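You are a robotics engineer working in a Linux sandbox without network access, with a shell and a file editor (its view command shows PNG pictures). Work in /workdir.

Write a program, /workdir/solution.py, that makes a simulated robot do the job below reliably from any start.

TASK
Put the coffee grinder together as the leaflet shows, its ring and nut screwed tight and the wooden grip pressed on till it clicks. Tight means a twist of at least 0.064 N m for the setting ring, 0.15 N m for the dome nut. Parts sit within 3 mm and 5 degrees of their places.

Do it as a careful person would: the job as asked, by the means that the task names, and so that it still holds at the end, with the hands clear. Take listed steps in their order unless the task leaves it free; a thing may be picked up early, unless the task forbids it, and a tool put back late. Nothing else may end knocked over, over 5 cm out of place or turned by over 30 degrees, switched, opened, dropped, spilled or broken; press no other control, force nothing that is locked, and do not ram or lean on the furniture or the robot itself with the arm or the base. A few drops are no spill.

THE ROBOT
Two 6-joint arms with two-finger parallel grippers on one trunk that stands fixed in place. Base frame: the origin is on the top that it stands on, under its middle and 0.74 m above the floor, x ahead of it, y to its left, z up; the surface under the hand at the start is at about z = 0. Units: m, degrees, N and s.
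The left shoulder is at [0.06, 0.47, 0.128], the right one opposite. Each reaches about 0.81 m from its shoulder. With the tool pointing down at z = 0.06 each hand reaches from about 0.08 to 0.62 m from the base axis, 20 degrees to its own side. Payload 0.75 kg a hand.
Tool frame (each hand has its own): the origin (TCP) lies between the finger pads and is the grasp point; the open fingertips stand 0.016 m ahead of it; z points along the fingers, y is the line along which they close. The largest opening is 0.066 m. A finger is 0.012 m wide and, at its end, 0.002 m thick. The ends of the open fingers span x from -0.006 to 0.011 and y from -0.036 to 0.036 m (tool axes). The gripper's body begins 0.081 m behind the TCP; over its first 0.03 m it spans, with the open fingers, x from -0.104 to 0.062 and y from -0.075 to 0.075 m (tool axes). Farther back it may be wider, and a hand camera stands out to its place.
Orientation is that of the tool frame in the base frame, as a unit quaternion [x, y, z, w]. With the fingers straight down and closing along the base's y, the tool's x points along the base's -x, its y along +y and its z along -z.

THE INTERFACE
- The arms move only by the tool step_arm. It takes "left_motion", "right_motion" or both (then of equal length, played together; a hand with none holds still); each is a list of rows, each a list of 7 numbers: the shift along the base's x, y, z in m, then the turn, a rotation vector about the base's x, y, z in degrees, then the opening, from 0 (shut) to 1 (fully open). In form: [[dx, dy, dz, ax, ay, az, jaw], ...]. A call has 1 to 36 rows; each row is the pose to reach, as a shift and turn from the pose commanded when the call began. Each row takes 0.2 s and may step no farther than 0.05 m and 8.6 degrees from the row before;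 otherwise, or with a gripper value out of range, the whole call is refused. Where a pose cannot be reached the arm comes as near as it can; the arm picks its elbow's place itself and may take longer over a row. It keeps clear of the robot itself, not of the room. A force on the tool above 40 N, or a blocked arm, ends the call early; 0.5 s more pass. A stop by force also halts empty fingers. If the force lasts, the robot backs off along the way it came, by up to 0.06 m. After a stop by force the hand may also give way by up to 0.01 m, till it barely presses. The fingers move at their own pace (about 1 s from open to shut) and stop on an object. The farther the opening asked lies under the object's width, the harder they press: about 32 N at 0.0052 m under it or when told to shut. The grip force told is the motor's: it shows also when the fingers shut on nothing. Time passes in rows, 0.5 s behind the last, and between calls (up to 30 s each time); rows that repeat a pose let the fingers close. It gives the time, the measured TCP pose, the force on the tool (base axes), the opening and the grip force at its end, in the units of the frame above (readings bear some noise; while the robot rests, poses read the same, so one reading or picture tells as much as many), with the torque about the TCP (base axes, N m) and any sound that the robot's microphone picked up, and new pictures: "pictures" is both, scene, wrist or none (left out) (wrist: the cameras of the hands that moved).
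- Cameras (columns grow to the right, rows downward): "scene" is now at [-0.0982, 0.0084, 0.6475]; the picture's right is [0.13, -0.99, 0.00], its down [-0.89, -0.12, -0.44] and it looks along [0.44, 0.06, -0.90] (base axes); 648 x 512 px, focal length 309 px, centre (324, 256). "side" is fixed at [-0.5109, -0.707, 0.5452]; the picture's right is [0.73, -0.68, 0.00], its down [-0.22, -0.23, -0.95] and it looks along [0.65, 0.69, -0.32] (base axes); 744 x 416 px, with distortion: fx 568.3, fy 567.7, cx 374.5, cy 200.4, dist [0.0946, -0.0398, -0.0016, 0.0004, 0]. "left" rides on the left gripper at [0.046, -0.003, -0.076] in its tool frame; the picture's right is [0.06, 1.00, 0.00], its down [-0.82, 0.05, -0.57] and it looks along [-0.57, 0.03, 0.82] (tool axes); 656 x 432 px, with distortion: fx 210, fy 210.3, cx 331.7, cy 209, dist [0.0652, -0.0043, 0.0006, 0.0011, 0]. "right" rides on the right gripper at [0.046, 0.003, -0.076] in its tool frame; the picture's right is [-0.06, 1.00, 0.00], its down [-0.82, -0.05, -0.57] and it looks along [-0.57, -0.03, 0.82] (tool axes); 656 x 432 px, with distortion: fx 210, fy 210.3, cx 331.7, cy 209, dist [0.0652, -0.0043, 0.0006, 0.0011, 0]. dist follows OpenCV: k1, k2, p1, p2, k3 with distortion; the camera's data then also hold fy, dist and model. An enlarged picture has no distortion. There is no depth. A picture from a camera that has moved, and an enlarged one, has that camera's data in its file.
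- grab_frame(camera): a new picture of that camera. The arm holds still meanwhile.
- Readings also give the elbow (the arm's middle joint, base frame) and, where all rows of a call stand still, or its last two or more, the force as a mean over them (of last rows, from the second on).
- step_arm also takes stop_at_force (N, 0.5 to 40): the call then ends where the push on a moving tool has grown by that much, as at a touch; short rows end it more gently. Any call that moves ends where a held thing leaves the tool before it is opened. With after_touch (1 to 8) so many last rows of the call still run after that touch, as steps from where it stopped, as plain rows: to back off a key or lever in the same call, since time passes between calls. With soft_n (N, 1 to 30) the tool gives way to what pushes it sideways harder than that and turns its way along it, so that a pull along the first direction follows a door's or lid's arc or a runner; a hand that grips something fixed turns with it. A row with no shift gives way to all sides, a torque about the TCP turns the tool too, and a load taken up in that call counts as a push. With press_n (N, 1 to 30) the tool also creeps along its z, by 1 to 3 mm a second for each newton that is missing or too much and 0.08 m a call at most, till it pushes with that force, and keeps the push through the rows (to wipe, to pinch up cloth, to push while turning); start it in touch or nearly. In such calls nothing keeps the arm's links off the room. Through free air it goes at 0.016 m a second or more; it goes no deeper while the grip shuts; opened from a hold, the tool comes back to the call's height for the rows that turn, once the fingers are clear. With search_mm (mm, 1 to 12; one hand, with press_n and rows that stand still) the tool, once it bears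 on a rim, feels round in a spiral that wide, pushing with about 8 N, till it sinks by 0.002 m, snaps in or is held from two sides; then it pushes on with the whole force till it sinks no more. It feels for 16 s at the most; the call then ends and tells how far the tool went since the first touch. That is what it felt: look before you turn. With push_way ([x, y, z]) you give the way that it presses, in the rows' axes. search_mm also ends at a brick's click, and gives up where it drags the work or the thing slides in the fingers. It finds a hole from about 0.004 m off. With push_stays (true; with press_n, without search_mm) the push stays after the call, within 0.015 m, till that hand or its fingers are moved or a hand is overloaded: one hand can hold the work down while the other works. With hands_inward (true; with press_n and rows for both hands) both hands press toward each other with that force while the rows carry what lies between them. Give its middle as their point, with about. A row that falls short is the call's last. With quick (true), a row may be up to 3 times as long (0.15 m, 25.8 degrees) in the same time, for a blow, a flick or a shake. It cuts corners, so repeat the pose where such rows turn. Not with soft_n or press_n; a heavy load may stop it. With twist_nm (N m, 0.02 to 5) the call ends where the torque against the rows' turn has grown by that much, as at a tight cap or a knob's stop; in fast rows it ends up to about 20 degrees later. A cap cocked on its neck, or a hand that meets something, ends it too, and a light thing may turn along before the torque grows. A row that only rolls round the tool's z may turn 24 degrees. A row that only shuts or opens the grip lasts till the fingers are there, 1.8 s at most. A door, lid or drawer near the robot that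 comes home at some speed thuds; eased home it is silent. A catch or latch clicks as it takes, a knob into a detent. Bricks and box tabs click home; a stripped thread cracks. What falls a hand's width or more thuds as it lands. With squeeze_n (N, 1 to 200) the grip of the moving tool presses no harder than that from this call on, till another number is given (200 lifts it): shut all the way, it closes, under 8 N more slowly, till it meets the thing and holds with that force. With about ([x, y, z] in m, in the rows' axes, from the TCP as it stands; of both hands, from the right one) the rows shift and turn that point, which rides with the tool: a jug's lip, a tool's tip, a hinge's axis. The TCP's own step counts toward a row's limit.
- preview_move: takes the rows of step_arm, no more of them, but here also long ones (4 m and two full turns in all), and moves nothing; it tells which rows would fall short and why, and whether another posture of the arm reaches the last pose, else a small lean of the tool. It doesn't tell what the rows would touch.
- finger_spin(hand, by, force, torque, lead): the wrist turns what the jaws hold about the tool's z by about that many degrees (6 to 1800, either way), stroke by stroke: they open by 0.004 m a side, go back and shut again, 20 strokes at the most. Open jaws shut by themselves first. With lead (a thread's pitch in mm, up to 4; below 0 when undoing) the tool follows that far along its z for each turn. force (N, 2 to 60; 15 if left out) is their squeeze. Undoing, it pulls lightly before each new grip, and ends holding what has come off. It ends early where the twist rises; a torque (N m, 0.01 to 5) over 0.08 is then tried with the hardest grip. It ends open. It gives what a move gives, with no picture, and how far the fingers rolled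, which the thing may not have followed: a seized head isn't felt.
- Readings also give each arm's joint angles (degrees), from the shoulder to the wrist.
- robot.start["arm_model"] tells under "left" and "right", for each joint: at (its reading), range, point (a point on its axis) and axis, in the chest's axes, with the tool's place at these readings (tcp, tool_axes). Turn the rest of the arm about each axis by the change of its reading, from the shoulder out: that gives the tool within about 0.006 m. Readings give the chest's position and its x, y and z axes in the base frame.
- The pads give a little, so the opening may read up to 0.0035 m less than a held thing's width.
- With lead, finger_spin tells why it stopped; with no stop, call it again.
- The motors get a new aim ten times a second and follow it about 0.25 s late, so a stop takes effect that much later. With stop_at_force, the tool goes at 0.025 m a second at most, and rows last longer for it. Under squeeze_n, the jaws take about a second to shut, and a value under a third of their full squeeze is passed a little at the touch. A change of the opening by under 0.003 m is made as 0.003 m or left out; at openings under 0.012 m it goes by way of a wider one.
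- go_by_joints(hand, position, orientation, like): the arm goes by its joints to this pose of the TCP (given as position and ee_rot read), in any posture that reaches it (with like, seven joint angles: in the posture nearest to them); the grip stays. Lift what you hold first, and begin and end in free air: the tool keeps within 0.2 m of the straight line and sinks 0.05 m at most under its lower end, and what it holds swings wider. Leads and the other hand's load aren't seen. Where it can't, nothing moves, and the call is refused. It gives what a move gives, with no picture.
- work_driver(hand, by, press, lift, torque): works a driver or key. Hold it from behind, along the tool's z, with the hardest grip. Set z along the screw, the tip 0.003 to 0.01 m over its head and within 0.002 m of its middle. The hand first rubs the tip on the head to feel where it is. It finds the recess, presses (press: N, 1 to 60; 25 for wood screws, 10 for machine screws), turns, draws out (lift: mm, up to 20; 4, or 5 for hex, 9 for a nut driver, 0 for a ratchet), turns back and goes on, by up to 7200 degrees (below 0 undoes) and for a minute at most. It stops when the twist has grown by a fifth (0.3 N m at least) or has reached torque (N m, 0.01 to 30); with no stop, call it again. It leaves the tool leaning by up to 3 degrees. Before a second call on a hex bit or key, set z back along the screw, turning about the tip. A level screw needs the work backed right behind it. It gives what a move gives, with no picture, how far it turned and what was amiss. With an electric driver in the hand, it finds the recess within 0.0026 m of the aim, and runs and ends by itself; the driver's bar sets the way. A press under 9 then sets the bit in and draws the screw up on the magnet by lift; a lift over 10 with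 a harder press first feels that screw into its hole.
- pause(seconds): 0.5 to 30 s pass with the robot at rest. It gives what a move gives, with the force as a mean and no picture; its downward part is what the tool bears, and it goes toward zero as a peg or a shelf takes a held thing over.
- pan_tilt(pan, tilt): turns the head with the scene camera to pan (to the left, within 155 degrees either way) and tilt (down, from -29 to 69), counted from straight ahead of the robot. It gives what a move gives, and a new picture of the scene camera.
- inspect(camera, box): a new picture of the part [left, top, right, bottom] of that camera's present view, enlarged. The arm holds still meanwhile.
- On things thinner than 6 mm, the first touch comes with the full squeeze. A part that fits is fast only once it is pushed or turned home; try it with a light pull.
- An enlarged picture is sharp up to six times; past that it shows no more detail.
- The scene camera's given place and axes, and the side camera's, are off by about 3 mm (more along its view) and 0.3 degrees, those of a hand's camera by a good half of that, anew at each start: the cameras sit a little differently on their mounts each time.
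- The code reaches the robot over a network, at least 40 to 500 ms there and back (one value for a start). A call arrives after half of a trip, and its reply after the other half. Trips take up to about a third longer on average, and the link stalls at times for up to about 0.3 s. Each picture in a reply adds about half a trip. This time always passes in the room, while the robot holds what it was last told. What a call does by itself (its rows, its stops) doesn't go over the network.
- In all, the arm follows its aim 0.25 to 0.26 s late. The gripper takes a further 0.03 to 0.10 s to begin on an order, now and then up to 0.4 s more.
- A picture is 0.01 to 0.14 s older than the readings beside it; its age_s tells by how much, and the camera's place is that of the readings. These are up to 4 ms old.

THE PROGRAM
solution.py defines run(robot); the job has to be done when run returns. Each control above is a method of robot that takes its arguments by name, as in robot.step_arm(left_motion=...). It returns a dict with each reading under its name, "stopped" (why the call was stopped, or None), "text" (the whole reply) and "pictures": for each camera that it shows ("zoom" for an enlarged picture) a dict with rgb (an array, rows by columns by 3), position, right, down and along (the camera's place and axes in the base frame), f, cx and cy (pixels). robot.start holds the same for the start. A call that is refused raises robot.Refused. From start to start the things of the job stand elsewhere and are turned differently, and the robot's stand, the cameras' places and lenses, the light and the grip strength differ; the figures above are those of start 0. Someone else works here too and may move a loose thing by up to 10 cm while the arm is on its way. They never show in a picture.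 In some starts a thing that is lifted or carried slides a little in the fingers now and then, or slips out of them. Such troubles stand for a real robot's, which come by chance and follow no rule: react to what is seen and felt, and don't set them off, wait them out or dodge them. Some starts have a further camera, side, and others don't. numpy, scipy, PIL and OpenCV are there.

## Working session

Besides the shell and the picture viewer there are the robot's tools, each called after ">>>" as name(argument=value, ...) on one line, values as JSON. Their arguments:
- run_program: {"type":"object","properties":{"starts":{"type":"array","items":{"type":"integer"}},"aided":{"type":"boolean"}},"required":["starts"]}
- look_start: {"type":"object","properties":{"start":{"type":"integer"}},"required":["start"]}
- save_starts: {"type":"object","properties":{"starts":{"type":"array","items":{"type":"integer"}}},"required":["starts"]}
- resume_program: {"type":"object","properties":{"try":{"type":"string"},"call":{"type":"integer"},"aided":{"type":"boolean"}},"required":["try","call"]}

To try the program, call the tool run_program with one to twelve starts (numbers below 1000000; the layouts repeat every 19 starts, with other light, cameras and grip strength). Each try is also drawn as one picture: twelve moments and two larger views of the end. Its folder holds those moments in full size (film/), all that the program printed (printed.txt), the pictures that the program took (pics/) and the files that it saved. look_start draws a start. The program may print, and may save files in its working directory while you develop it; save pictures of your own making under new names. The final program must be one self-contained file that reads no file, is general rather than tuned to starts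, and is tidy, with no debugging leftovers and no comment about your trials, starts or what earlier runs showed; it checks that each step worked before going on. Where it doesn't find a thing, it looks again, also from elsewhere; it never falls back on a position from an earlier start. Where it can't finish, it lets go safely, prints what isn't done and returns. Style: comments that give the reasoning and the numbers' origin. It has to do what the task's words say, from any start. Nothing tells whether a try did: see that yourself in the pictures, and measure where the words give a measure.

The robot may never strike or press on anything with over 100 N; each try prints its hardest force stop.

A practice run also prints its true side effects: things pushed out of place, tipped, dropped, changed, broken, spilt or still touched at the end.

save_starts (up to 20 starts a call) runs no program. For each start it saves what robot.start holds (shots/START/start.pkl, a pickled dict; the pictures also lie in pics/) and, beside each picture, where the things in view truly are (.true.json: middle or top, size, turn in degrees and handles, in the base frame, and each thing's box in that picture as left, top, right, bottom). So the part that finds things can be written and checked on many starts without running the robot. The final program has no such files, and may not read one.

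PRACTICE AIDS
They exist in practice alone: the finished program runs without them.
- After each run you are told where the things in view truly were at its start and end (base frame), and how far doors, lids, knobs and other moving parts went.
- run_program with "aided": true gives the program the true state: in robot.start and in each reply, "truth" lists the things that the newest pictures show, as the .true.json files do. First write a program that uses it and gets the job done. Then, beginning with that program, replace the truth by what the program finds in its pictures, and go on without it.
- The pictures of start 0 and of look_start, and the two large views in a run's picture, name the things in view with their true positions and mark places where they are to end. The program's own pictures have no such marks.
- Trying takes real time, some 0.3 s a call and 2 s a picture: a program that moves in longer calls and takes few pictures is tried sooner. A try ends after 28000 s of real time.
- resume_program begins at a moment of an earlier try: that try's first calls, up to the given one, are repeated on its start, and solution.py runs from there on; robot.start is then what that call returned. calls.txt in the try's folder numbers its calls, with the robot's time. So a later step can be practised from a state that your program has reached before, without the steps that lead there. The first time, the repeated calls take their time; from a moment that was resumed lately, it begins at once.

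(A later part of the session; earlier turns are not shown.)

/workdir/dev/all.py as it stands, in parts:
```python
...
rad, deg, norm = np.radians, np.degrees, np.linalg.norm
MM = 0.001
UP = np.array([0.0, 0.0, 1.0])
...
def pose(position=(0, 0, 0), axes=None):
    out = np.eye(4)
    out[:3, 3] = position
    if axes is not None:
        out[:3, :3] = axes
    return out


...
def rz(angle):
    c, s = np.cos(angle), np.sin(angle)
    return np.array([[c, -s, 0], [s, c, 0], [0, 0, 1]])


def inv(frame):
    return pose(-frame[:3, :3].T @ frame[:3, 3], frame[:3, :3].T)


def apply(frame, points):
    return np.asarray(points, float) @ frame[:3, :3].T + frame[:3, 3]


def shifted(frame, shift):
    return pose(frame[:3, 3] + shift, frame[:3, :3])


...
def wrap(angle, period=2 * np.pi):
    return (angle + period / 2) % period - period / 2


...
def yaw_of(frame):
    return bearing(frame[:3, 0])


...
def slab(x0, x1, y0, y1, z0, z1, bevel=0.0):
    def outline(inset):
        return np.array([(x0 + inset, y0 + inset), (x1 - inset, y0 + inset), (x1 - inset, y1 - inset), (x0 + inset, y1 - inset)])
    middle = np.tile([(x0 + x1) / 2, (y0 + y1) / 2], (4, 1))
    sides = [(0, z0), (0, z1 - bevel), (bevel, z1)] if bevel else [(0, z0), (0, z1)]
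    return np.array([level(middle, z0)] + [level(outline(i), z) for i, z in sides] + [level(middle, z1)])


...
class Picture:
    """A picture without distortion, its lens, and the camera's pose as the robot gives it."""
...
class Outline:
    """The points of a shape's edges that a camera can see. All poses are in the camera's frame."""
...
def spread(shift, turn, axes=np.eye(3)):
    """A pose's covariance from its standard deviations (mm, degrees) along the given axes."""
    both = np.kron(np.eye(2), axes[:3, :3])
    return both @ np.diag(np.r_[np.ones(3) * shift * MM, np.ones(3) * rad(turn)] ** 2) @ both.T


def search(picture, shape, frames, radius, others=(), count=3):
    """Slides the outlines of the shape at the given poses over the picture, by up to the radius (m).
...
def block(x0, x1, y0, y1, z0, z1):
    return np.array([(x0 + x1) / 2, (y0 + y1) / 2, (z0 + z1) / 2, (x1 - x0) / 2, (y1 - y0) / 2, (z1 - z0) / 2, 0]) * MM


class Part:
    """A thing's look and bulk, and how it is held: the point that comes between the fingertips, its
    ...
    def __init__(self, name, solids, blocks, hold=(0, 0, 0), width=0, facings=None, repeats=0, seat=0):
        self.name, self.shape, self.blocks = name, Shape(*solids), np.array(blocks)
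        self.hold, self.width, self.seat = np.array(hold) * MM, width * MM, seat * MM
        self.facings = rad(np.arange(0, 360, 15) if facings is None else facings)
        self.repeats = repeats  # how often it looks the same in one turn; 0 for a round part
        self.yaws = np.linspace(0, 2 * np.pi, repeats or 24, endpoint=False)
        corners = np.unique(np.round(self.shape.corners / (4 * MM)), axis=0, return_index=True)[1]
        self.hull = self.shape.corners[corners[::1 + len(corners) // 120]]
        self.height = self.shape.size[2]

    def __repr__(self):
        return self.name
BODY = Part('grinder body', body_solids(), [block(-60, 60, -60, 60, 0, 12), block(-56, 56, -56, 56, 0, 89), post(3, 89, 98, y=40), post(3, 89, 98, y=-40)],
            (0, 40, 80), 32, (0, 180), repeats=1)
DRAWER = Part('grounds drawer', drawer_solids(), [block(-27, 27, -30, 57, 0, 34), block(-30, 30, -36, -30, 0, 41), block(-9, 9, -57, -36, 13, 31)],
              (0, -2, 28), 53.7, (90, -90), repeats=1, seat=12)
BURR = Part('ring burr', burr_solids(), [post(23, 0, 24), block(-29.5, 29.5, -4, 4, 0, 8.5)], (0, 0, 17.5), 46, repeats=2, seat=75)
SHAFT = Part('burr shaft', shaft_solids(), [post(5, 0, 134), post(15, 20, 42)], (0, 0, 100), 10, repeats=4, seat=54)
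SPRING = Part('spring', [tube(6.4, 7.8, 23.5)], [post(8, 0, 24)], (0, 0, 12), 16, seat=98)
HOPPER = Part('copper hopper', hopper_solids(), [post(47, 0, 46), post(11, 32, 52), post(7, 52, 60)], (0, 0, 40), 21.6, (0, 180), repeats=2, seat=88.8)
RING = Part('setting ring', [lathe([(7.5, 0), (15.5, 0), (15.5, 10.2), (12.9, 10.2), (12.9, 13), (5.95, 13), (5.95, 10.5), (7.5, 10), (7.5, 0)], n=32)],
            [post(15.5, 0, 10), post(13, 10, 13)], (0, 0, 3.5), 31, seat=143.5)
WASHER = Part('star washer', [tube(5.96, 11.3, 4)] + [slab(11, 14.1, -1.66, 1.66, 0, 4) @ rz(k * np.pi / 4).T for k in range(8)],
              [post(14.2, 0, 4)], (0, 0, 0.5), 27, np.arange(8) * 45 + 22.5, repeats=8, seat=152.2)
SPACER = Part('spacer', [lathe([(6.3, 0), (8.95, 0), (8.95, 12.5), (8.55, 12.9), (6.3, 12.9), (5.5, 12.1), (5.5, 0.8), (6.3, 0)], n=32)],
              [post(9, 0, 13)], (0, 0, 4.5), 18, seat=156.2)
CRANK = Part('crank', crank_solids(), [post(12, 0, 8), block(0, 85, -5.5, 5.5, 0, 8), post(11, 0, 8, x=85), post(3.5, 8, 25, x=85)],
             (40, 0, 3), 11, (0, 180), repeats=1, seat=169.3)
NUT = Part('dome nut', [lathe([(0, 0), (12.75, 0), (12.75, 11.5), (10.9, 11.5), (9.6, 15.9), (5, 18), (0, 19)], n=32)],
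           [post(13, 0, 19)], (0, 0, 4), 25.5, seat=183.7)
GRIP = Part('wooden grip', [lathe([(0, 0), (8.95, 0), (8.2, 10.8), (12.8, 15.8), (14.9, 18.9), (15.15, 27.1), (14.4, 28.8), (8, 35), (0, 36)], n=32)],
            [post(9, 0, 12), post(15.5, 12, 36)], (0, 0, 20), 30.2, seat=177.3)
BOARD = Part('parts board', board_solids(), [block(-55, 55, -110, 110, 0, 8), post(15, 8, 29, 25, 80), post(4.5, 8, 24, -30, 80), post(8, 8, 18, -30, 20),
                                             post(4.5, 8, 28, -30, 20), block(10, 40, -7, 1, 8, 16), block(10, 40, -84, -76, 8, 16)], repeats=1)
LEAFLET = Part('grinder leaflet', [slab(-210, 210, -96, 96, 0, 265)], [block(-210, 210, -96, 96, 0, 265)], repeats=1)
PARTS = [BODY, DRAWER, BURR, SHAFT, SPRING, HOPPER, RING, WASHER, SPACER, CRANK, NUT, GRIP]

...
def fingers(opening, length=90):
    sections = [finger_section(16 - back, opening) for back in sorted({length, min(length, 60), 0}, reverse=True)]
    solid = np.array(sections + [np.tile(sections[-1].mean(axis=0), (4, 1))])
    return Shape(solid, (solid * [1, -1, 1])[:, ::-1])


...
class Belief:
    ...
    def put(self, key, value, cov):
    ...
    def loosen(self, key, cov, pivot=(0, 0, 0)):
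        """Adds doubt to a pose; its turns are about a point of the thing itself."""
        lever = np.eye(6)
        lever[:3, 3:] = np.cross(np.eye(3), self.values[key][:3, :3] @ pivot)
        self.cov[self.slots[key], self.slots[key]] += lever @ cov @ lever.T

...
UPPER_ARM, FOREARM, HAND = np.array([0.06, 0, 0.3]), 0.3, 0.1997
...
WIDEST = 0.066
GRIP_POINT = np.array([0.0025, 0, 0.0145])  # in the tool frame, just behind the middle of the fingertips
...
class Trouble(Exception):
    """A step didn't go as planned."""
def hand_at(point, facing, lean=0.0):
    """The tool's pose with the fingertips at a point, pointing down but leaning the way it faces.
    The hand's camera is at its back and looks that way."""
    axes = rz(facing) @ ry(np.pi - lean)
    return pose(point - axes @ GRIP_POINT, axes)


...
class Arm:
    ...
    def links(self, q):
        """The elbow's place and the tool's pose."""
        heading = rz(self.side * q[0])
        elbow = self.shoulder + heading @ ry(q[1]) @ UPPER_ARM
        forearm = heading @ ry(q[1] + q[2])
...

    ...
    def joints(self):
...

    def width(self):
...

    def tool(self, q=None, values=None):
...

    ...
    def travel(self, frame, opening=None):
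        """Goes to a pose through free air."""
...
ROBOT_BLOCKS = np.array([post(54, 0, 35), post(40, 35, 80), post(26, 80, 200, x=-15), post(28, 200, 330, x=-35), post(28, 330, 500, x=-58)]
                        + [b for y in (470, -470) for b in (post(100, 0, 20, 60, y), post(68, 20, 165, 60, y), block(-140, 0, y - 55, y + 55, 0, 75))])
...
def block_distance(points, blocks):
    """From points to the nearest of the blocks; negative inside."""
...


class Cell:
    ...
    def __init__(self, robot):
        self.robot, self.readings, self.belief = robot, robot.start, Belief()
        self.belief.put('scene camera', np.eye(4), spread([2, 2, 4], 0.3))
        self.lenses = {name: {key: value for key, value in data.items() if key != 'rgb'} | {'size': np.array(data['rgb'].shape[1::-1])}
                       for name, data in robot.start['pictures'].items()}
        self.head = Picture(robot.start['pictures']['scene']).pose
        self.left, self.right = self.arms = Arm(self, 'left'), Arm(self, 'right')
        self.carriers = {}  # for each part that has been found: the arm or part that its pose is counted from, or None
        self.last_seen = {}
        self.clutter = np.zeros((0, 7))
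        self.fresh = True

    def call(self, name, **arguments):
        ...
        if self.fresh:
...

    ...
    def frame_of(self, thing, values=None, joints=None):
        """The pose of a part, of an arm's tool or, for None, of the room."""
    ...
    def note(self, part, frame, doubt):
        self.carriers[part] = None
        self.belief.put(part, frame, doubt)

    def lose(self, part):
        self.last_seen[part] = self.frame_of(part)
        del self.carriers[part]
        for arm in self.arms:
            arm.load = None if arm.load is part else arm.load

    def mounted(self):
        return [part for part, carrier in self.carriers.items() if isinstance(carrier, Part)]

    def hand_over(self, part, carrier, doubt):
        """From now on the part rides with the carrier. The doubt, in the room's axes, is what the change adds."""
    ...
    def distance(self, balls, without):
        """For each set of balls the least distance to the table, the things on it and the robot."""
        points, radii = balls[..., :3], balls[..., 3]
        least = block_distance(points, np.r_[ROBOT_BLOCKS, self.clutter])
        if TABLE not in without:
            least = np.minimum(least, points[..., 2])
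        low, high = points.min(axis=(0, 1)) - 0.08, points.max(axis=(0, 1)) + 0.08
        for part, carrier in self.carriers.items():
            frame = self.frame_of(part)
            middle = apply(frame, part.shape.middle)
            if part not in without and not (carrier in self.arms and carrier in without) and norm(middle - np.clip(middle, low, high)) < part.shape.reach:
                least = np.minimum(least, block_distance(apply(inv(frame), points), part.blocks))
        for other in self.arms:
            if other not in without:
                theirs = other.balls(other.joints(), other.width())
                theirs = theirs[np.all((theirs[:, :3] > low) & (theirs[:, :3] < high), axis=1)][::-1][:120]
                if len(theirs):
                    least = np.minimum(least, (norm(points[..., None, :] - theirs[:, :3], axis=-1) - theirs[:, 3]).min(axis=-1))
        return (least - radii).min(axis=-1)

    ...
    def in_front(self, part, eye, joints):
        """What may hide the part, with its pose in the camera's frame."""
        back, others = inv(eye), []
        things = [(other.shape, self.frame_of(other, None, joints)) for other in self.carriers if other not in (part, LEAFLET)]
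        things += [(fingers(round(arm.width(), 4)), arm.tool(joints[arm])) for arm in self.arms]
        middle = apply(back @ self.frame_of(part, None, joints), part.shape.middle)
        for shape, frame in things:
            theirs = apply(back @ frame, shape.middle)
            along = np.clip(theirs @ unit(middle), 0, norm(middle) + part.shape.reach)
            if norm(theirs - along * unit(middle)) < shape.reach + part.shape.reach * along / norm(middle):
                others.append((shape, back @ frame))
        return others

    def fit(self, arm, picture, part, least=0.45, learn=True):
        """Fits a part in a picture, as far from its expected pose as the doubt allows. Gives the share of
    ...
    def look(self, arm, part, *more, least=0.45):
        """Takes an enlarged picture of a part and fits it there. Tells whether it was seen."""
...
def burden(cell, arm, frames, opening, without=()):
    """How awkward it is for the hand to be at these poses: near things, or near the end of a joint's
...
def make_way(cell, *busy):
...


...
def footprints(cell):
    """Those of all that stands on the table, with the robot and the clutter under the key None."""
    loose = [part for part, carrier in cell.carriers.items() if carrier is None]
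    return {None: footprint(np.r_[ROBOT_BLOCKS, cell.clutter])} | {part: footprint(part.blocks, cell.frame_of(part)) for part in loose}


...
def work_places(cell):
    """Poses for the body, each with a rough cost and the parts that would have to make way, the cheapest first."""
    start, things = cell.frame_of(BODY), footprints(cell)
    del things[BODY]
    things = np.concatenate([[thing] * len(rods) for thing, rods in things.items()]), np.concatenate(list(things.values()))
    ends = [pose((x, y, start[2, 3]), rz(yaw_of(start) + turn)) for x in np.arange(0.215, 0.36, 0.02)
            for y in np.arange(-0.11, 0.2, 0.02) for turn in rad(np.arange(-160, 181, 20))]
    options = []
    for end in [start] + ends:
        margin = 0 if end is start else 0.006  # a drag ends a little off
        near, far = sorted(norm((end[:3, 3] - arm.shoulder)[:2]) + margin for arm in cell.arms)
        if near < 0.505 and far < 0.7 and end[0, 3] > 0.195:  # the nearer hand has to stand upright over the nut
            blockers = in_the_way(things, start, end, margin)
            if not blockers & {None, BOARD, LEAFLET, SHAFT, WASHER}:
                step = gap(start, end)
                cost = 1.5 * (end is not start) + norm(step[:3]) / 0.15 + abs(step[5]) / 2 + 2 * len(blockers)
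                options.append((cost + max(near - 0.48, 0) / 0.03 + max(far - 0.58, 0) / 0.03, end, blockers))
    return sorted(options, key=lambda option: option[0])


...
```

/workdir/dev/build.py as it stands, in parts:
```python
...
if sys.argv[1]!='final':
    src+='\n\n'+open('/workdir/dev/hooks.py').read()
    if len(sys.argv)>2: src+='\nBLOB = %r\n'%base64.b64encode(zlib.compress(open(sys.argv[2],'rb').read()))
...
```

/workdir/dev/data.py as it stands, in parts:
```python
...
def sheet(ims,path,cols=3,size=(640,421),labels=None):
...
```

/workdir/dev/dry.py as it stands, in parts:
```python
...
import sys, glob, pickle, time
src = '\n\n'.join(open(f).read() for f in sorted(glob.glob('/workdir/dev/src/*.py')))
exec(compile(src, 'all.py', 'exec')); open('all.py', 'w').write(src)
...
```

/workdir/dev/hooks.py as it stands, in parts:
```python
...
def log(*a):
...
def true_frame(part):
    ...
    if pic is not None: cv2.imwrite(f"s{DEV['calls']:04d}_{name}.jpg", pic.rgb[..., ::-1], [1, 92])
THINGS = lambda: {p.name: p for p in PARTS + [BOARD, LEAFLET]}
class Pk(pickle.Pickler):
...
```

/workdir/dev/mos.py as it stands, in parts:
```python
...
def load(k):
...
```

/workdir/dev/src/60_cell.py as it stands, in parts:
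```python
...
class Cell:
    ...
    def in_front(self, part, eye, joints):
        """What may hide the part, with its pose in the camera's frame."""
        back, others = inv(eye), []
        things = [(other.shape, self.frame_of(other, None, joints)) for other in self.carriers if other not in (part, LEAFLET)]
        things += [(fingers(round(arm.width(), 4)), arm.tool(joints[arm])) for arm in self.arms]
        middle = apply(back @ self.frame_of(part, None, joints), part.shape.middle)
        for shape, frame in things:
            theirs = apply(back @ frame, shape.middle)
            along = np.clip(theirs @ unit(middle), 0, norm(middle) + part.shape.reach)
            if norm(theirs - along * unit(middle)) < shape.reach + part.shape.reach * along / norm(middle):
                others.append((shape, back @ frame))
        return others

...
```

View /workdir/pics/a.png

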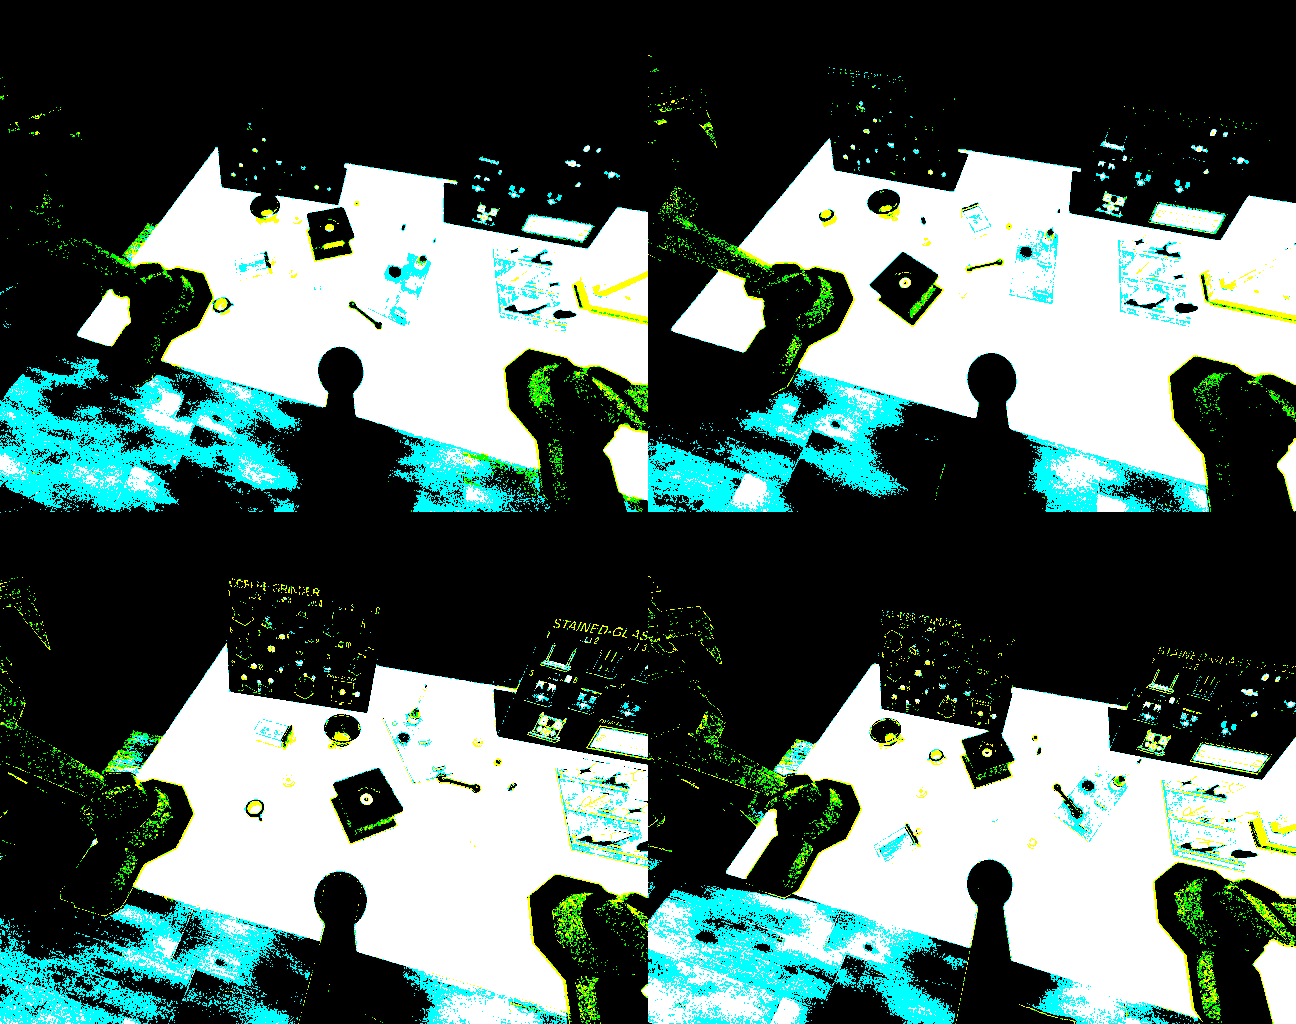

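```bash
cd /workdir/dev; cp -r src src_old_2; cat > src/75_find.py <<'E'
# ---------------------------------------------------------------------------------------------
# Finding things. Colour tells where a part may be, and its outline in an enlarged picture decides.
# ---------------------------------------------------------------------------------------------

# Warmth, greenness and brightness from the logarithms of red, green and blue. Counted from the
# table's own, they hardly change with the light or the camera.
TONES = np.array([[1, 0, -1], [-0.5, 1, -0.5], [1 / 3, 1 / 3, 1 / 3]], np.float32)
# In the order of the search: each part's tones, and the radius (mm) of a patch that has them.
LOOKS = {BODY: (0.57, -0.13, -0.75, 45), BOARD: (0.39, -0.05, 0.03, 50), HOPPER: (0.87, -0.14, -1.24, 36), DRAWER: (0.61, -0.04, -0.39, 28),
         SHAFT: (0.25, -0.06, -0.5, 8), WASHER: (0.1, -0.12, 0.09, 9), CRANK: (0.04, -0.08, -0.82, 8), BURR: (0.1, -0.04, -0.67, 20),
         GRIP: (0.46, -0.03, -0.02, 12), NUT: (0.88, 0.16, -0.48, 10), RING: (1.0, 0.13, -0.6, 12), SPACER: (0.0, 0.02, -1.4, 6),
         SPRING: (0.02, -0.08, -0.22, 7)}
ON_BOARD = {SHAFT: (0.025, 0.08, 0.008), WASHER: (-0.03, 0.02, 0.018)}  # in its socket, and on its peg
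PITCH = 0.003
GROUND = np.stack(np.meshgrid(np.arange(-0.06, 0.72, PITCH), np.arange(-0.81, 0.81, PITCH), indexing='ij'), axis=-1)
SURE, LIKELY = 0.56, 0.45  # shares of an outline; where there is no such part, up to 0.44 is found by chance


def corners_of(blocks):
    return blocks[:, None, :3] + blocks[:, None, 3:6] * list(itertools.product((-1, 1), repeat=3))


class Overview:
    """A camera's whole view, with its colours counted from the table's."""

    def __init__(self, cell, arm):
        self.cell, self.arm, self.picture = cell, arm, cell.picture(arm)
        self.back = inv(cell.eye(arm, self.picture)(cell.belief.values))
        self.reached = np.min([norm(GROUND - each.shoulder[:2], axis=-1) for each in cell.arms], axis=0) < 0.66
        self.robot = self.mask(corners_of(ROBOT_BLOCKS))
        for each in cell.arms:
            if each is arm:
                self.robot |= self.mask(apply(arm.tool(), fingers(arm.width()).corners).reshape(2, -1, 3))
            else:
                q = each.joints()
                limbs = [each.shoulder, each.links(q)[0], apply(each.tool(q), (0, 0, -HAND)), apply(each.tool(q), GRIP_POINT)]
                self.robot |= self.mask(corners_of(np.array([(*p, 0.04, 0.04, 0.04) for p in pair])).reshape(-1, 3) for pair in zip(limbs, limbs[1:]))
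        tones = np.log(self.picture.rgb + np.float32(8)) @ TONES.T
        middle = self.reached & (self.on_plane(~self.robot, 0) > 0.9) & (np.abs(GROUND - (0.25, 0)) < (0.25, 0.4)).all(axis=-1)
        samples = self.on_plane(tones, 0)[middle]
        self.tones = tones - np.median(samples[samples[:, 1] > np.median(samples[:, 1])], axis=0)
        self.bare = (np.abs(self.tones) < (0.25, 0.06, 0.7)).all(axis=-1)

    def mask(self, clouds):
        """The pixels within the outlines of some clouds of points."""
        mask = np.zeros(self.picture.size[::-1], np.uint8)
        for cloud in clouds:
            seen = apply(self.back, cloud)
            if np.any(seen[:, 2] > 0.01):
                cv2.fillConvexPoly(mask, cv2.convexHull(self.picture.pixels(seen[seen[:, 2] > 0.01]).round().astype(np.int32)), 1)
        return mask > 0

    def known(self, *but):
        clouds = [apply(self.cell.frame_of(part), corners_of(part.blocks)) for part in self.cell.things() if part not in but]
        return self.robot | self.mask(np.concatenate(clouds) if clouds else [])

    def on_plane(self, image, height, ground=GROUND):
        """An image as it falls on the ground's grid, lifted to a height."""
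        pixels = self.picture.pixels(apply(self.back, np.dstack([ground, np.full(ground.shape[:2], height)])))
        return cv2.remap(image.astype(np.float32), pixels.astype(np.float32), None, cv2.INTER_LINEAR)

    def spots(self, part, count):
        """The likeliest places of a part: patches of its colour with free table around them."""
        *tone, core = LOOKS[part]
        height = min(part.height * 0.6, 0.025) if part is not BODY else 0.06
        merit = -np.sum(((cv2.GaussianBlur(self.on_plane(self.tones, height), (0, 0), core * MM / PITCH / 2) - tone) / (0.15, 0.05, 0.3)) ** 2, axis=-1)
        free = self.on_plane(self.bare | self.known() & ~self.robot, height)
        inner, outer = (2 * int(radius * MM / PITCH) + 1 for radius in (1.5 * core + 3, 2 * core + 12))
        merit += 12 * (cv2.blur(free, (outer, outer)) * outer ** 2 - cv2.blur(free, (inner, inner)) * inner ** 2) / (outer ** 2 - inner ** 2)
        merit[~self.reached | (self.on_plane(~self.known(BOARD), height) < 0.5)] = -np.inf
        spots = []
        while len(spots) < count and merit.max() > -8:
            spots.append(np.r_[GROUND[np.unravel_index(merit.argmax(), merit.shape)], height])
            merit[norm(GROUND - spots[-1][:2], axis=-1) < 2 * core * MM + 0.01] = -np.inf
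        return spots

    def clutter(self):
        """Blocks for all else that stands on the table. A thing is taken to be as tall as the picture
        allows, up to the height of the leaflets."""
        other = cv2.morphologyEx((~self.bare & ~self.known()).astype(np.uint8), cv2.MORPH_OPEN, np.ones((7, 7)))
        ground, heights = GROUND[3::7, 3::7], np.arange(0, 0.265, 0.02)
        solid = np.cumprod([self.on_plane(~other.astype(bool), height, ground) < 0.5 for height in heights], axis=0)
        blocks = []
        for row, tops in zip(ground, solid.sum(axis=0)):
            for top, run in itertools.groupby(zip(np.ceil(tops / 2) * 0.04, row), key=lambda item: item[0]):
                places = [place for _, place in run]
                if top:
                    blocks.append((*np.mean(places, axis=0), top / 2, 3.5 * PITCH, 3.5 * PITCH * len(places), top / 2, 0))
        return np.array(blocks).reshape(-1, 7)


def standing(cell, part, place, axes):
    """The pose of a part that rests with its middle over a place, and the doubt of that pose.
    On the board or across its edge it may lie higher, and aslant."""
    frame = pose((*(place - axes @ part.shape.middle)[:2], -(part.shape.corners @ axes[2]).min()), axes)
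    if BOARD in cell.things() and block_distance(apply(inv(cell.frame_of(BOARD)) @ frame, part.hull) * (1, 1, 0), BOARD.blocks[:1]).min() < MM:
        return shifted(frame, UP * 0.008), spread([4, 4, 5], [4, 4, 6])
    return frame, spread([3, 3, 0.3], [0.15, 0.15, 6]) if axes[2, 2] > 0.99 else spread([3, 3, 1.5], 6)


def try_out(cell, arm, picture, part, frame, doubt):
    cell.note(part, frame, doubt)
    score = cell.fit(arm, picture, part, learn=False)
    cell.lost.add(part)
    return score, frame, doubt


def guesses(view, part):
    """Poses that a part may have, each with the share of its outline that is found there."""
    cell, arm = view.cell, view.arm
    if part in ON_BOARD and BOARD in cell.things():
        frame = cell.frame_of(BOARD) @ pose(ON_BOARD[part])
        picture = cell.picture(arm, apply(frame, part.hull), 0.01)
        if picture:
            score, frame, doubt = try_out(cell, arm, picture, part, frame, spread([1.5, 1.5, 0.3], [0.7, 0.7, 15]))
            yield score + 0.15, frame, doubt  # there is little else that could stand just there
    radius = 0.008 + 0.6 * norm(part.shape.size[:2]) / 2
    spots = view.spots(part, 4)
    pictures = functools.cache(lambda k: cell.picture(arm, spots[k][None], part.shape.reach + radius))
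    for stance, k in itertools.product(part.stances if part in cell.carriers else part.stances[:1], range(len(spots))):
        if pictures(k):
            eye = cell.eye(arm, pictures(k))(cell.belief.values)
            repeats = part.repeats if abs(stance[2, 2]) > 0.99 else 1
            yaws = np.arange(0, 2 * np.pi / repeats, min(rad(15), 0.008 / part.shape.reach)) if repeats else [0]
            ray = spots[k] - eye[:3, 3]
            level = standing(cell, part, spots[k], stance)[0] @ (*part.shape.middle, 1)
            place = eye[:3, 3] + ray * (level[2] - eye[2, 3]) / ray[2]
            frames = [inv(eye) @ standing(cell, part, place, rz(yaw) @ stance)[0] for yaw in yaws]
            tried = []
            for _, frame in search(pictures(k), part.shape, frames, radius, count=4 if repeats else 2):
                ray = eye[:3, :3] @ apply(frame, part.shape.middle)
                place = eye[:3, 3] + ray * (level[2] - eye[2, 3]) / ray[2]
                tried.append(try_out(cell, arm, pictures(k), part, *standing(cell, part, place, (eye @ frame)[:3, :3])))
            yield from sorted(tried, key=lambda guess: -guess[0])[:1]


def look_for_lost(view):
    cell = view.cell
    for part in [part for part in LOOKS if part in cell.lost]:
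        best = (LIKELY, None, None)
        for guess in guesses(view, part):
            best = max(best, guess, key=lambda item: item[0])
            if best[0] > SURE:
                break
        if best[1] is not None:
            cell.note(part, *best[1:])
            if not cell.look(view.arm, part, least=0.35):
                cell.lost.add(part)


def vantage_points(cell):
    """Places from which the hands' cameras see behind things."""
    for (heading, turn), arm in itertools.product(((20, 90), (55, -90), (40, 0), (0, 60), (70, 0), (65, 90)), cell.arms):
        heading = arm.side * rad(heading)
        frame = hand_at(arm.shoulder + rz(heading) @ (0.4, 0, 0.13), heading + arm.side * rad(turn))
        if burden(cell, arm, [frame, shifted(frame, -UP * 0.02)], WIDEST) < 2:
            yield arm, frame


def survey(cell):
    """Checks that all loose things are where they were, and looks for those that are missing."""
    make_way(cell)
    cell.head = Picture(cell.call('pan_tilt', pan=14, tilt=58)['pictures']['scene']).pose  # the whole table is in view
    for part in cell.things():
        if cell.carriers[part] is None:
            cell.belief.loosen(part, spread([1, 1, 0], [0, 0, 1]))
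            if not cell.look(None, part, least=0.6 if part in (BODY, BOARD) else 0.4):
                cell.lost.add(part)
    view = Overview(cell, None)
    look_for_lost(view)
    cell.clutter = view.clutter()
    for arm, frame in vantage_points(cell):
        if not cell.lost:
            break
        make_way(cell, arm)
        arm.travel(frame, WIDEST)
        look_for_lost(Overview(cell, arm))
        cell.clutter = view.clutter()
    if cell.lost:
        raise Trouble(f'the {" and the ".join(map(str, cell.lost))} cannot be found')
E
python3 - <<'E'
import re
def sub(f, a, b, n=1):
    p='/workdir/dev/src/'+f; s=open(p).read(); assert s.count(a)>=1,(f,a); open(p,'w').write(s.replace(a,b) if n==0 else s.replace(a,b,n))
sub('60_cell.py',"        self.last_seen = {}\n","        self.lost = {*PARTS, BOARD}\n")
sub('60_cell.py',"""        self.carriers[part] = None
        self.belief.put(part, frame, doubt)

    def lose(self, part):
        self.last_seen[part] = self.frame_of(part)
        del self.carriers[part]
        for arm in self.arms:
            arm.load = None if arm.load is part else arm.load
""","""        self.carriers[part] = None
        self.lost.discard(part)
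        self.belief.put(part, frame, doubt)

    def lose(self, part):
        self.hand_over(part, None, spread(3, 3))
        self.lost.add(part)

    def things(self):
        return [part for part in self.carriers if part not in self.lost]
""")
sub('60_cell.py',"""        for part, carrier in self.carriers.items():
            frame = self.frame_of(part)
            middle""","""        for part in self.things():
            frame, carrier = self.frame_of(part), self.carriers[part]
            middle""")
sub('60_cell.py',"for other in self.carriers if other not in (part, LEAFLET)]","for other in self.things() if other is not part]")
sub('30_parts.py',"LEAFLET = Part('grinder leaflet', [slab(-210, 210, -96, 96, 0, 265)], [block(-210, 210, -96, 96, 0, 265)], repeats=1)\n","")
sub('30_parts.py',"        self.height = self.shape.size[2]\n","        self.height = self.shape.size[2]\n        self.stances = [np.eye(3)]\n")
sub('78_room.py',"{None, BOARD, LEAFLET, SHAFT, WASHER}","{None, BOARD, SHAFT, WASHER}")
sub('70_hands.py',"loose = [part for part, carrier in cell.carriers.items() if carrier is None]","loose = [part for part in cell.things() if cell.carriers[part] is None]")
for f in ('dry.py','hooks.py'):
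    s=open(f).read().replace('[BOARD, LEAFLET]','[BOARD]'); open(f,'w').write(s)
E
cat > ft.py <<'E'
# offline finder test on the mosaics
import dry, mos, sys
from dry import *
REAL = {}
exec(compile(open('all.py').read(), 'all.py', 'exec'), REAL)
class Fake:
    class Refused(Exception): pass
    def __init__(s, k): s.d = mos.load(k); s.start = {**s.d['start'], **s.d['readings']}; s.n = 0
    def pan_tilt(s, **k): return {'pictures': {'scene': s.d['base']}}
    grab_frame = pan_tilt
    def inspect(s, camera, box):
        s.n += 1; b = s.d['base']; l, t, r, u = box; z = 648 / (r - l); crop = s.d['big'][4 * t:4 * u, 4 * l:4 * r]
        h = int(round((u - t) * z)); rgb = cv2.resize(crop, (648, h), interpolation=cv2.INTER_AREA if z < 4 else cv2.INTER_CUBIC); zy = h / (u - t)
        return {'pictures': {'zoom': {**b, 'rgb': rgb, 'f': b['f'] * z, 'fy': b['f'] * zy, 'cx': (b['cx'] - l) * z, 'cy': (b['cy'] - t) * zy}}}
def found(k, verbose=False):
    G = REAL; robot = Fake(k); cell = G['Cell'](robot); G['make_way'] = lambda *a: None; G['vantage_points'] = lambda c: []
    notes = {}; _g = G.setdefault('_guesses', G['guesses'])
    def guesses(view, part):
        cell.view = view
        for g in _g(view, part): notes.setdefault(part.name, []).append(round(g[0], 2)); yield g
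    G['guesses'] = guesses; t0 = time.time()
    try: G['survey'](cell)
    except G['Trouble'] as t: print(t)
    s = []
    for p in G['LOOKS']:
        t = robot.d['truth'].get(p.name); e = ''
        if t and p in cell.things():
            f = cell.frame_of(p); F = true_frame(p, t); F[2, 3] = t['foot_top_z'][0]; d = (f - F)[:3, 3] * 1000; dy = deg(wrap(yaw_of(f) - yaw_of(F), 2 * np.pi / p.repeats)) if p.repeats else 0
            if norm(d) > 9 or abs(dy) > 4: e = f'!!{d.round(0)}{dy:.0f}'
        s.append(f"{p.name.split()[-1][:4]}{'/'.join(f'{x * 100:.0f}' for x in notes.get(p.name, []))}{e}")
    if verbose: print(k, ' '.join(s), f'| {robot.n} pics {time.time() - t0:.0f}s {len(cell.clutter)} blocks', flush=True)
    return cell
if __name__ == '__main__':
    ims = []
    for k in map(int, sys.argv[1:]) if sys.argv[1:] else mos.KS:
        cell = found(k, True); im = np.zeros((330, 660, 3), np.uint8)
        P = lambda x, y: (int(330 - y * 400), int(300 - x * 400))
        for b in cell.clutter: cv2.rectangle(im, P(b[0] - b[3], b[1] - b[4]), P(b[0] + b[3], b[1] + b[4]), (int(b[5] * 1700), 40, 40), -1)
        for p in cell.things(): cv2.polylines(im, [cv2.convexHull(np.array([P(*q[:2]) for q in apply(cell.frame_of(p), p.hull)]))], True, (0, 255, 0))
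        ims.append(im)
    from data import sheet
    sheet(ims, '/workdir/pics/a.png', 3, (500, 250))
E
python3 ft.py 38 43 54 2>&1 | tail -20
```

```text
the ring burr cannot be found
38 body88 boar24/44/81 hopp77 draw27/78 shaf87 wash83 cran87 burr23/23/23/28 grip85 nut83 ring83 spac85 spri83 | 31 pics 7s 217 blocks
the spacer cannot be found
43 body20/86 boar23/79 hopp79 draw23/79 shaf83 wash79 cran88 burr23/77 grip85 nut49/74 ring83 spac32/35/36/31 spri24/17/35/89!![236.  86.  -8.]0 | 36 pics 7s 216 blocks
54 body93!![-1.  4. -0.]179 boar28/76 hopp85 draw25/84 shaf90 wash76 cran47/98!![-77. 334.   1.]127 burr83 grip33/88 nut84 ring77 spac39/88 spri48/97 | 32 pics 5s 182 blocks
```

```bash
cd /workdir/dev; cat > ed.py <<'E'
def sub(f, a, b, n=1):
    p = '/workdir/dev/' + ('src/' + f if f[0].isdigit() else f); s = open(p).read(); assert s.count(a) >= 1, (f, a); open(p, 'w').write(s.replace(a, b) if n == 0 else s.replace(a, b, n))
def cut(f, start, end, new):
    """replaces from start up to (not including) end"""
    p = '/workdir/dev/' + ('src/' + f if f[0].isdigit() else f); s = open(p).read(); i = s.index(start); j = s.index(end, i + 1) if end else len(s); open(p, 'w').write(s[:i] + new + s[j:])
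E
python3 - <<'E'
from ed import *
cut('75_find.py','def corners_of','class Overview','''def corners_of(blocks):
    around = np.array([(np.cos(angle), np.sin(angle), z) for angle in rad(np.arange(22.5, 360, 45)) for z in (-1, 1)])
    radius = blocks[:, None, 6:] * (1, 1, 0)
    return blocks[:, None, :3] + (blocks[:, None, 3:6] - radius) * np.sign(around) + radius * around * 1.1


''')
sub('75_find.py',"(*p, 0.04, 0.04, 0.04) for p in pair","(*p, 0.04, 0.04, 0.04, 0.04) for p in pair")
cut('75_find.py','def try_out','def look_for_lost','''def try_out(cell, arm, picture, part, frame, doubt):
    """Gives the evidence for a pose, which grows with the length of the outline that is found, and
    the share of the outline that is found. A part that would be mostly hidden counts for less."""
    cell.note(part, frame, doubt)
    score = cell.fit(arm, picture, part, learn=False)
    eye = cell.eye(arm, picture)(cell.belief.values)
    outline = Outline(picture, part.shape, inv(eye) @ frame, cell.in_front(part, eye, None), most=10 ** 6)
    cell.lost.add(part)
    return len(outline.points) * (score - 0.3), score * min(1, 1.6 * len(outline.points) / max(outline.whole, 1)), frame, doubt


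def guesses(view, part):
    """Poses that a part may have, each with the share of its outline that is found there and its doubt."""
    cell, arm = view.cell, view.arm
    if part in ON_BOARD and BOARD in cell.things():
        frame = cell.frame_of(BOARD) @ pose(ON_BOARD[part])
        picture = cell.picture(arm, apply(frame, part.hull), 0.01)
        if picture:
            yield try_out(cell, arm, picture, part, frame, spread([1.5, 1.5, 0.3], [0.7, 0.7, 15]))[1:]
    radius = 0.008 + 0.3 * norm(part.shape.size[:2])
    spots = [(spot, None) for spot in view.spots(part, 5)]
    for stance, k in itertools.product(part.stances if part in cell.carriers else part.stances[:1], range(len(spots))):
        spot, picture = spots[k] = spots[k][0], spots[k][1] or cell.picture(arm, spots[k][0][None], part.shape.reach + radius)
        if picture is None:
            continue
        eye = cell.eye(arm, picture)(cell.belief.values)
        height = apply(standing(cell, part, spot, stance)[0], part.shape.middle)[2]

        def on_ray(point, axes):
            ray = point - eye[:3, 3]
            return standing(cell, part, eye[:3, 3] + ray * (height - eye[2, 3]) / ray[2], axes)

        repeats = part.repeats if abs(stance[2, 2]) > 0.99 else 1
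        yaws = np.arange(0, 2 * np.pi / repeats, min(rad(15), 0.008 / part.shape.reach)) if repeats else [0]
        found = [eye @ frame for _, frame in search(picture, part.shape, [inv(eye) @ on_ray(spot, rz(yaw) @ stance)[0] for yaw in yaws], radius)]
        poses = [on_ray(apply(frame, part.shape.middle), rz(turn) @ frame[:3, :3])
                 for frame in found[:3 if repeats else 2] for turn in (0, np.pi)[:1 + (repeats == 1)]]
        if poses:
            yield max((try_out(cell, arm, picture, part, *each) for each in poses), key=lambda guess: guess[0])[1:]


''')
sub('60_cell.py',"things += [(fingers(round(arm.width(), 4)), arm.tool(joints[arm])) for arm in self.arms]","things += [(fingers(round(arm.width(), 4)), self.frame_of(arm, None, joints)) for arm in self.arms]")
E
python3 ft.py 2>&1 | tail -20
```

```text
the ring burr cannot be found
38 body87!![-3.  6. -0.]-180 boar24/18/80 hopp78 draw26/78 shaf74 wash67 cran87 burr21/13/12/28/12 grip85 nut83 ring83 spac86 spri82 | 32 pics 8s 215 blocks
the setting ring and the spring cannot be found
40 body89!![ 1. -1. -0.]180 boar80 hopp84 draw22/80 shaf71 wash68 cran84 burr15/78 grip22/28/86!![ 199. -153.    2.]0 nut81 ring22/24/30/27/24 spac26/53/84!![-195.  266.   -0.]0 spri37/22/30/36/32 | 38 pics 7s 156 blocks
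the spacer and the spring cannot be found
43 body20/86 boar22/78 hopp79 draw22/23/79 shaf67 wash63 cran87 burr19/73!![-5. -4.  0.]17 grip85 nut50/73 ring82 spac34/45/40/25/23 spri34/44/34/34/22 | 38 pics 9s 219 blocks
45 body86!![-0. -1. -0.]-180 boar28/37/78 hopp83 draw28/28/83 shaf70 wash62 cran87 burr83 grip38/41/79!![ 88. 150.  17.]0 nut94 ring78 spac89 spri88 | 32 pics 7s 207 blocks
47 body87 boar23/84!![-6. -8. -0.]-1 hopp72 draw21/84 shaf70!![-3. -9.  0.]-2 wash59 cran88 burr19/75 grip84 nut50/87!![-5. -8. -0.]0 ring79!![-3. -9.  0.]0 spac80!![-6. -8.  0.]0 spri84 | 30 pics 7s 223 blocks
48 body19/84!![-3.  1. -0.]-180 boar20/42/83 hopp79 draw25/84 shaf65 wash58 cran86 burr84 grip87 nut47/89 ring80 spac83 spri68 | 31 pics 8s 212 blocks
50 body19/83 boar21/45/74!![-10.  -0.  -0.]-0 hopp81 draw24/16/80 shaf68 wash58!![-9. -1. -0.]-0 cran56!![ 2. -7. 13.]-2 burr79 grip32/82!![ -47. -543.   11.]0 nut55/93 ring85 spac89 spri40/47/84 | 35 pics 8s 203 blocks
the crank cannot be found
53 body89 boar78 hopp86 draw15/15/24/79 shaf74 wash67 cran26/53/41/25/33 burr85 grip76!![ -59. -218.    5.]0 nut88 ring86 spac87 spri95 | 33 pics 7s 213 blocks
54 body92 boar27/75 hopp85 draw23/27/85 shaf75!![ 0.  4. -0.]-4 wash60 cran88!![-5.  9.  7.]1 burr22/83 grip33/88 nut84 ring79 spac90 spri49/97 | 32 pics 7s 181 blocks
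56 body18/86 boar25/78 hopp86 draw20/20/83 shaf74 wash67 cran90 burr22/80 grip84 nut57!![ 70. 315.   0.]0 ring85 spac92 spri92 | 31 pics 7s 228 blocks
```

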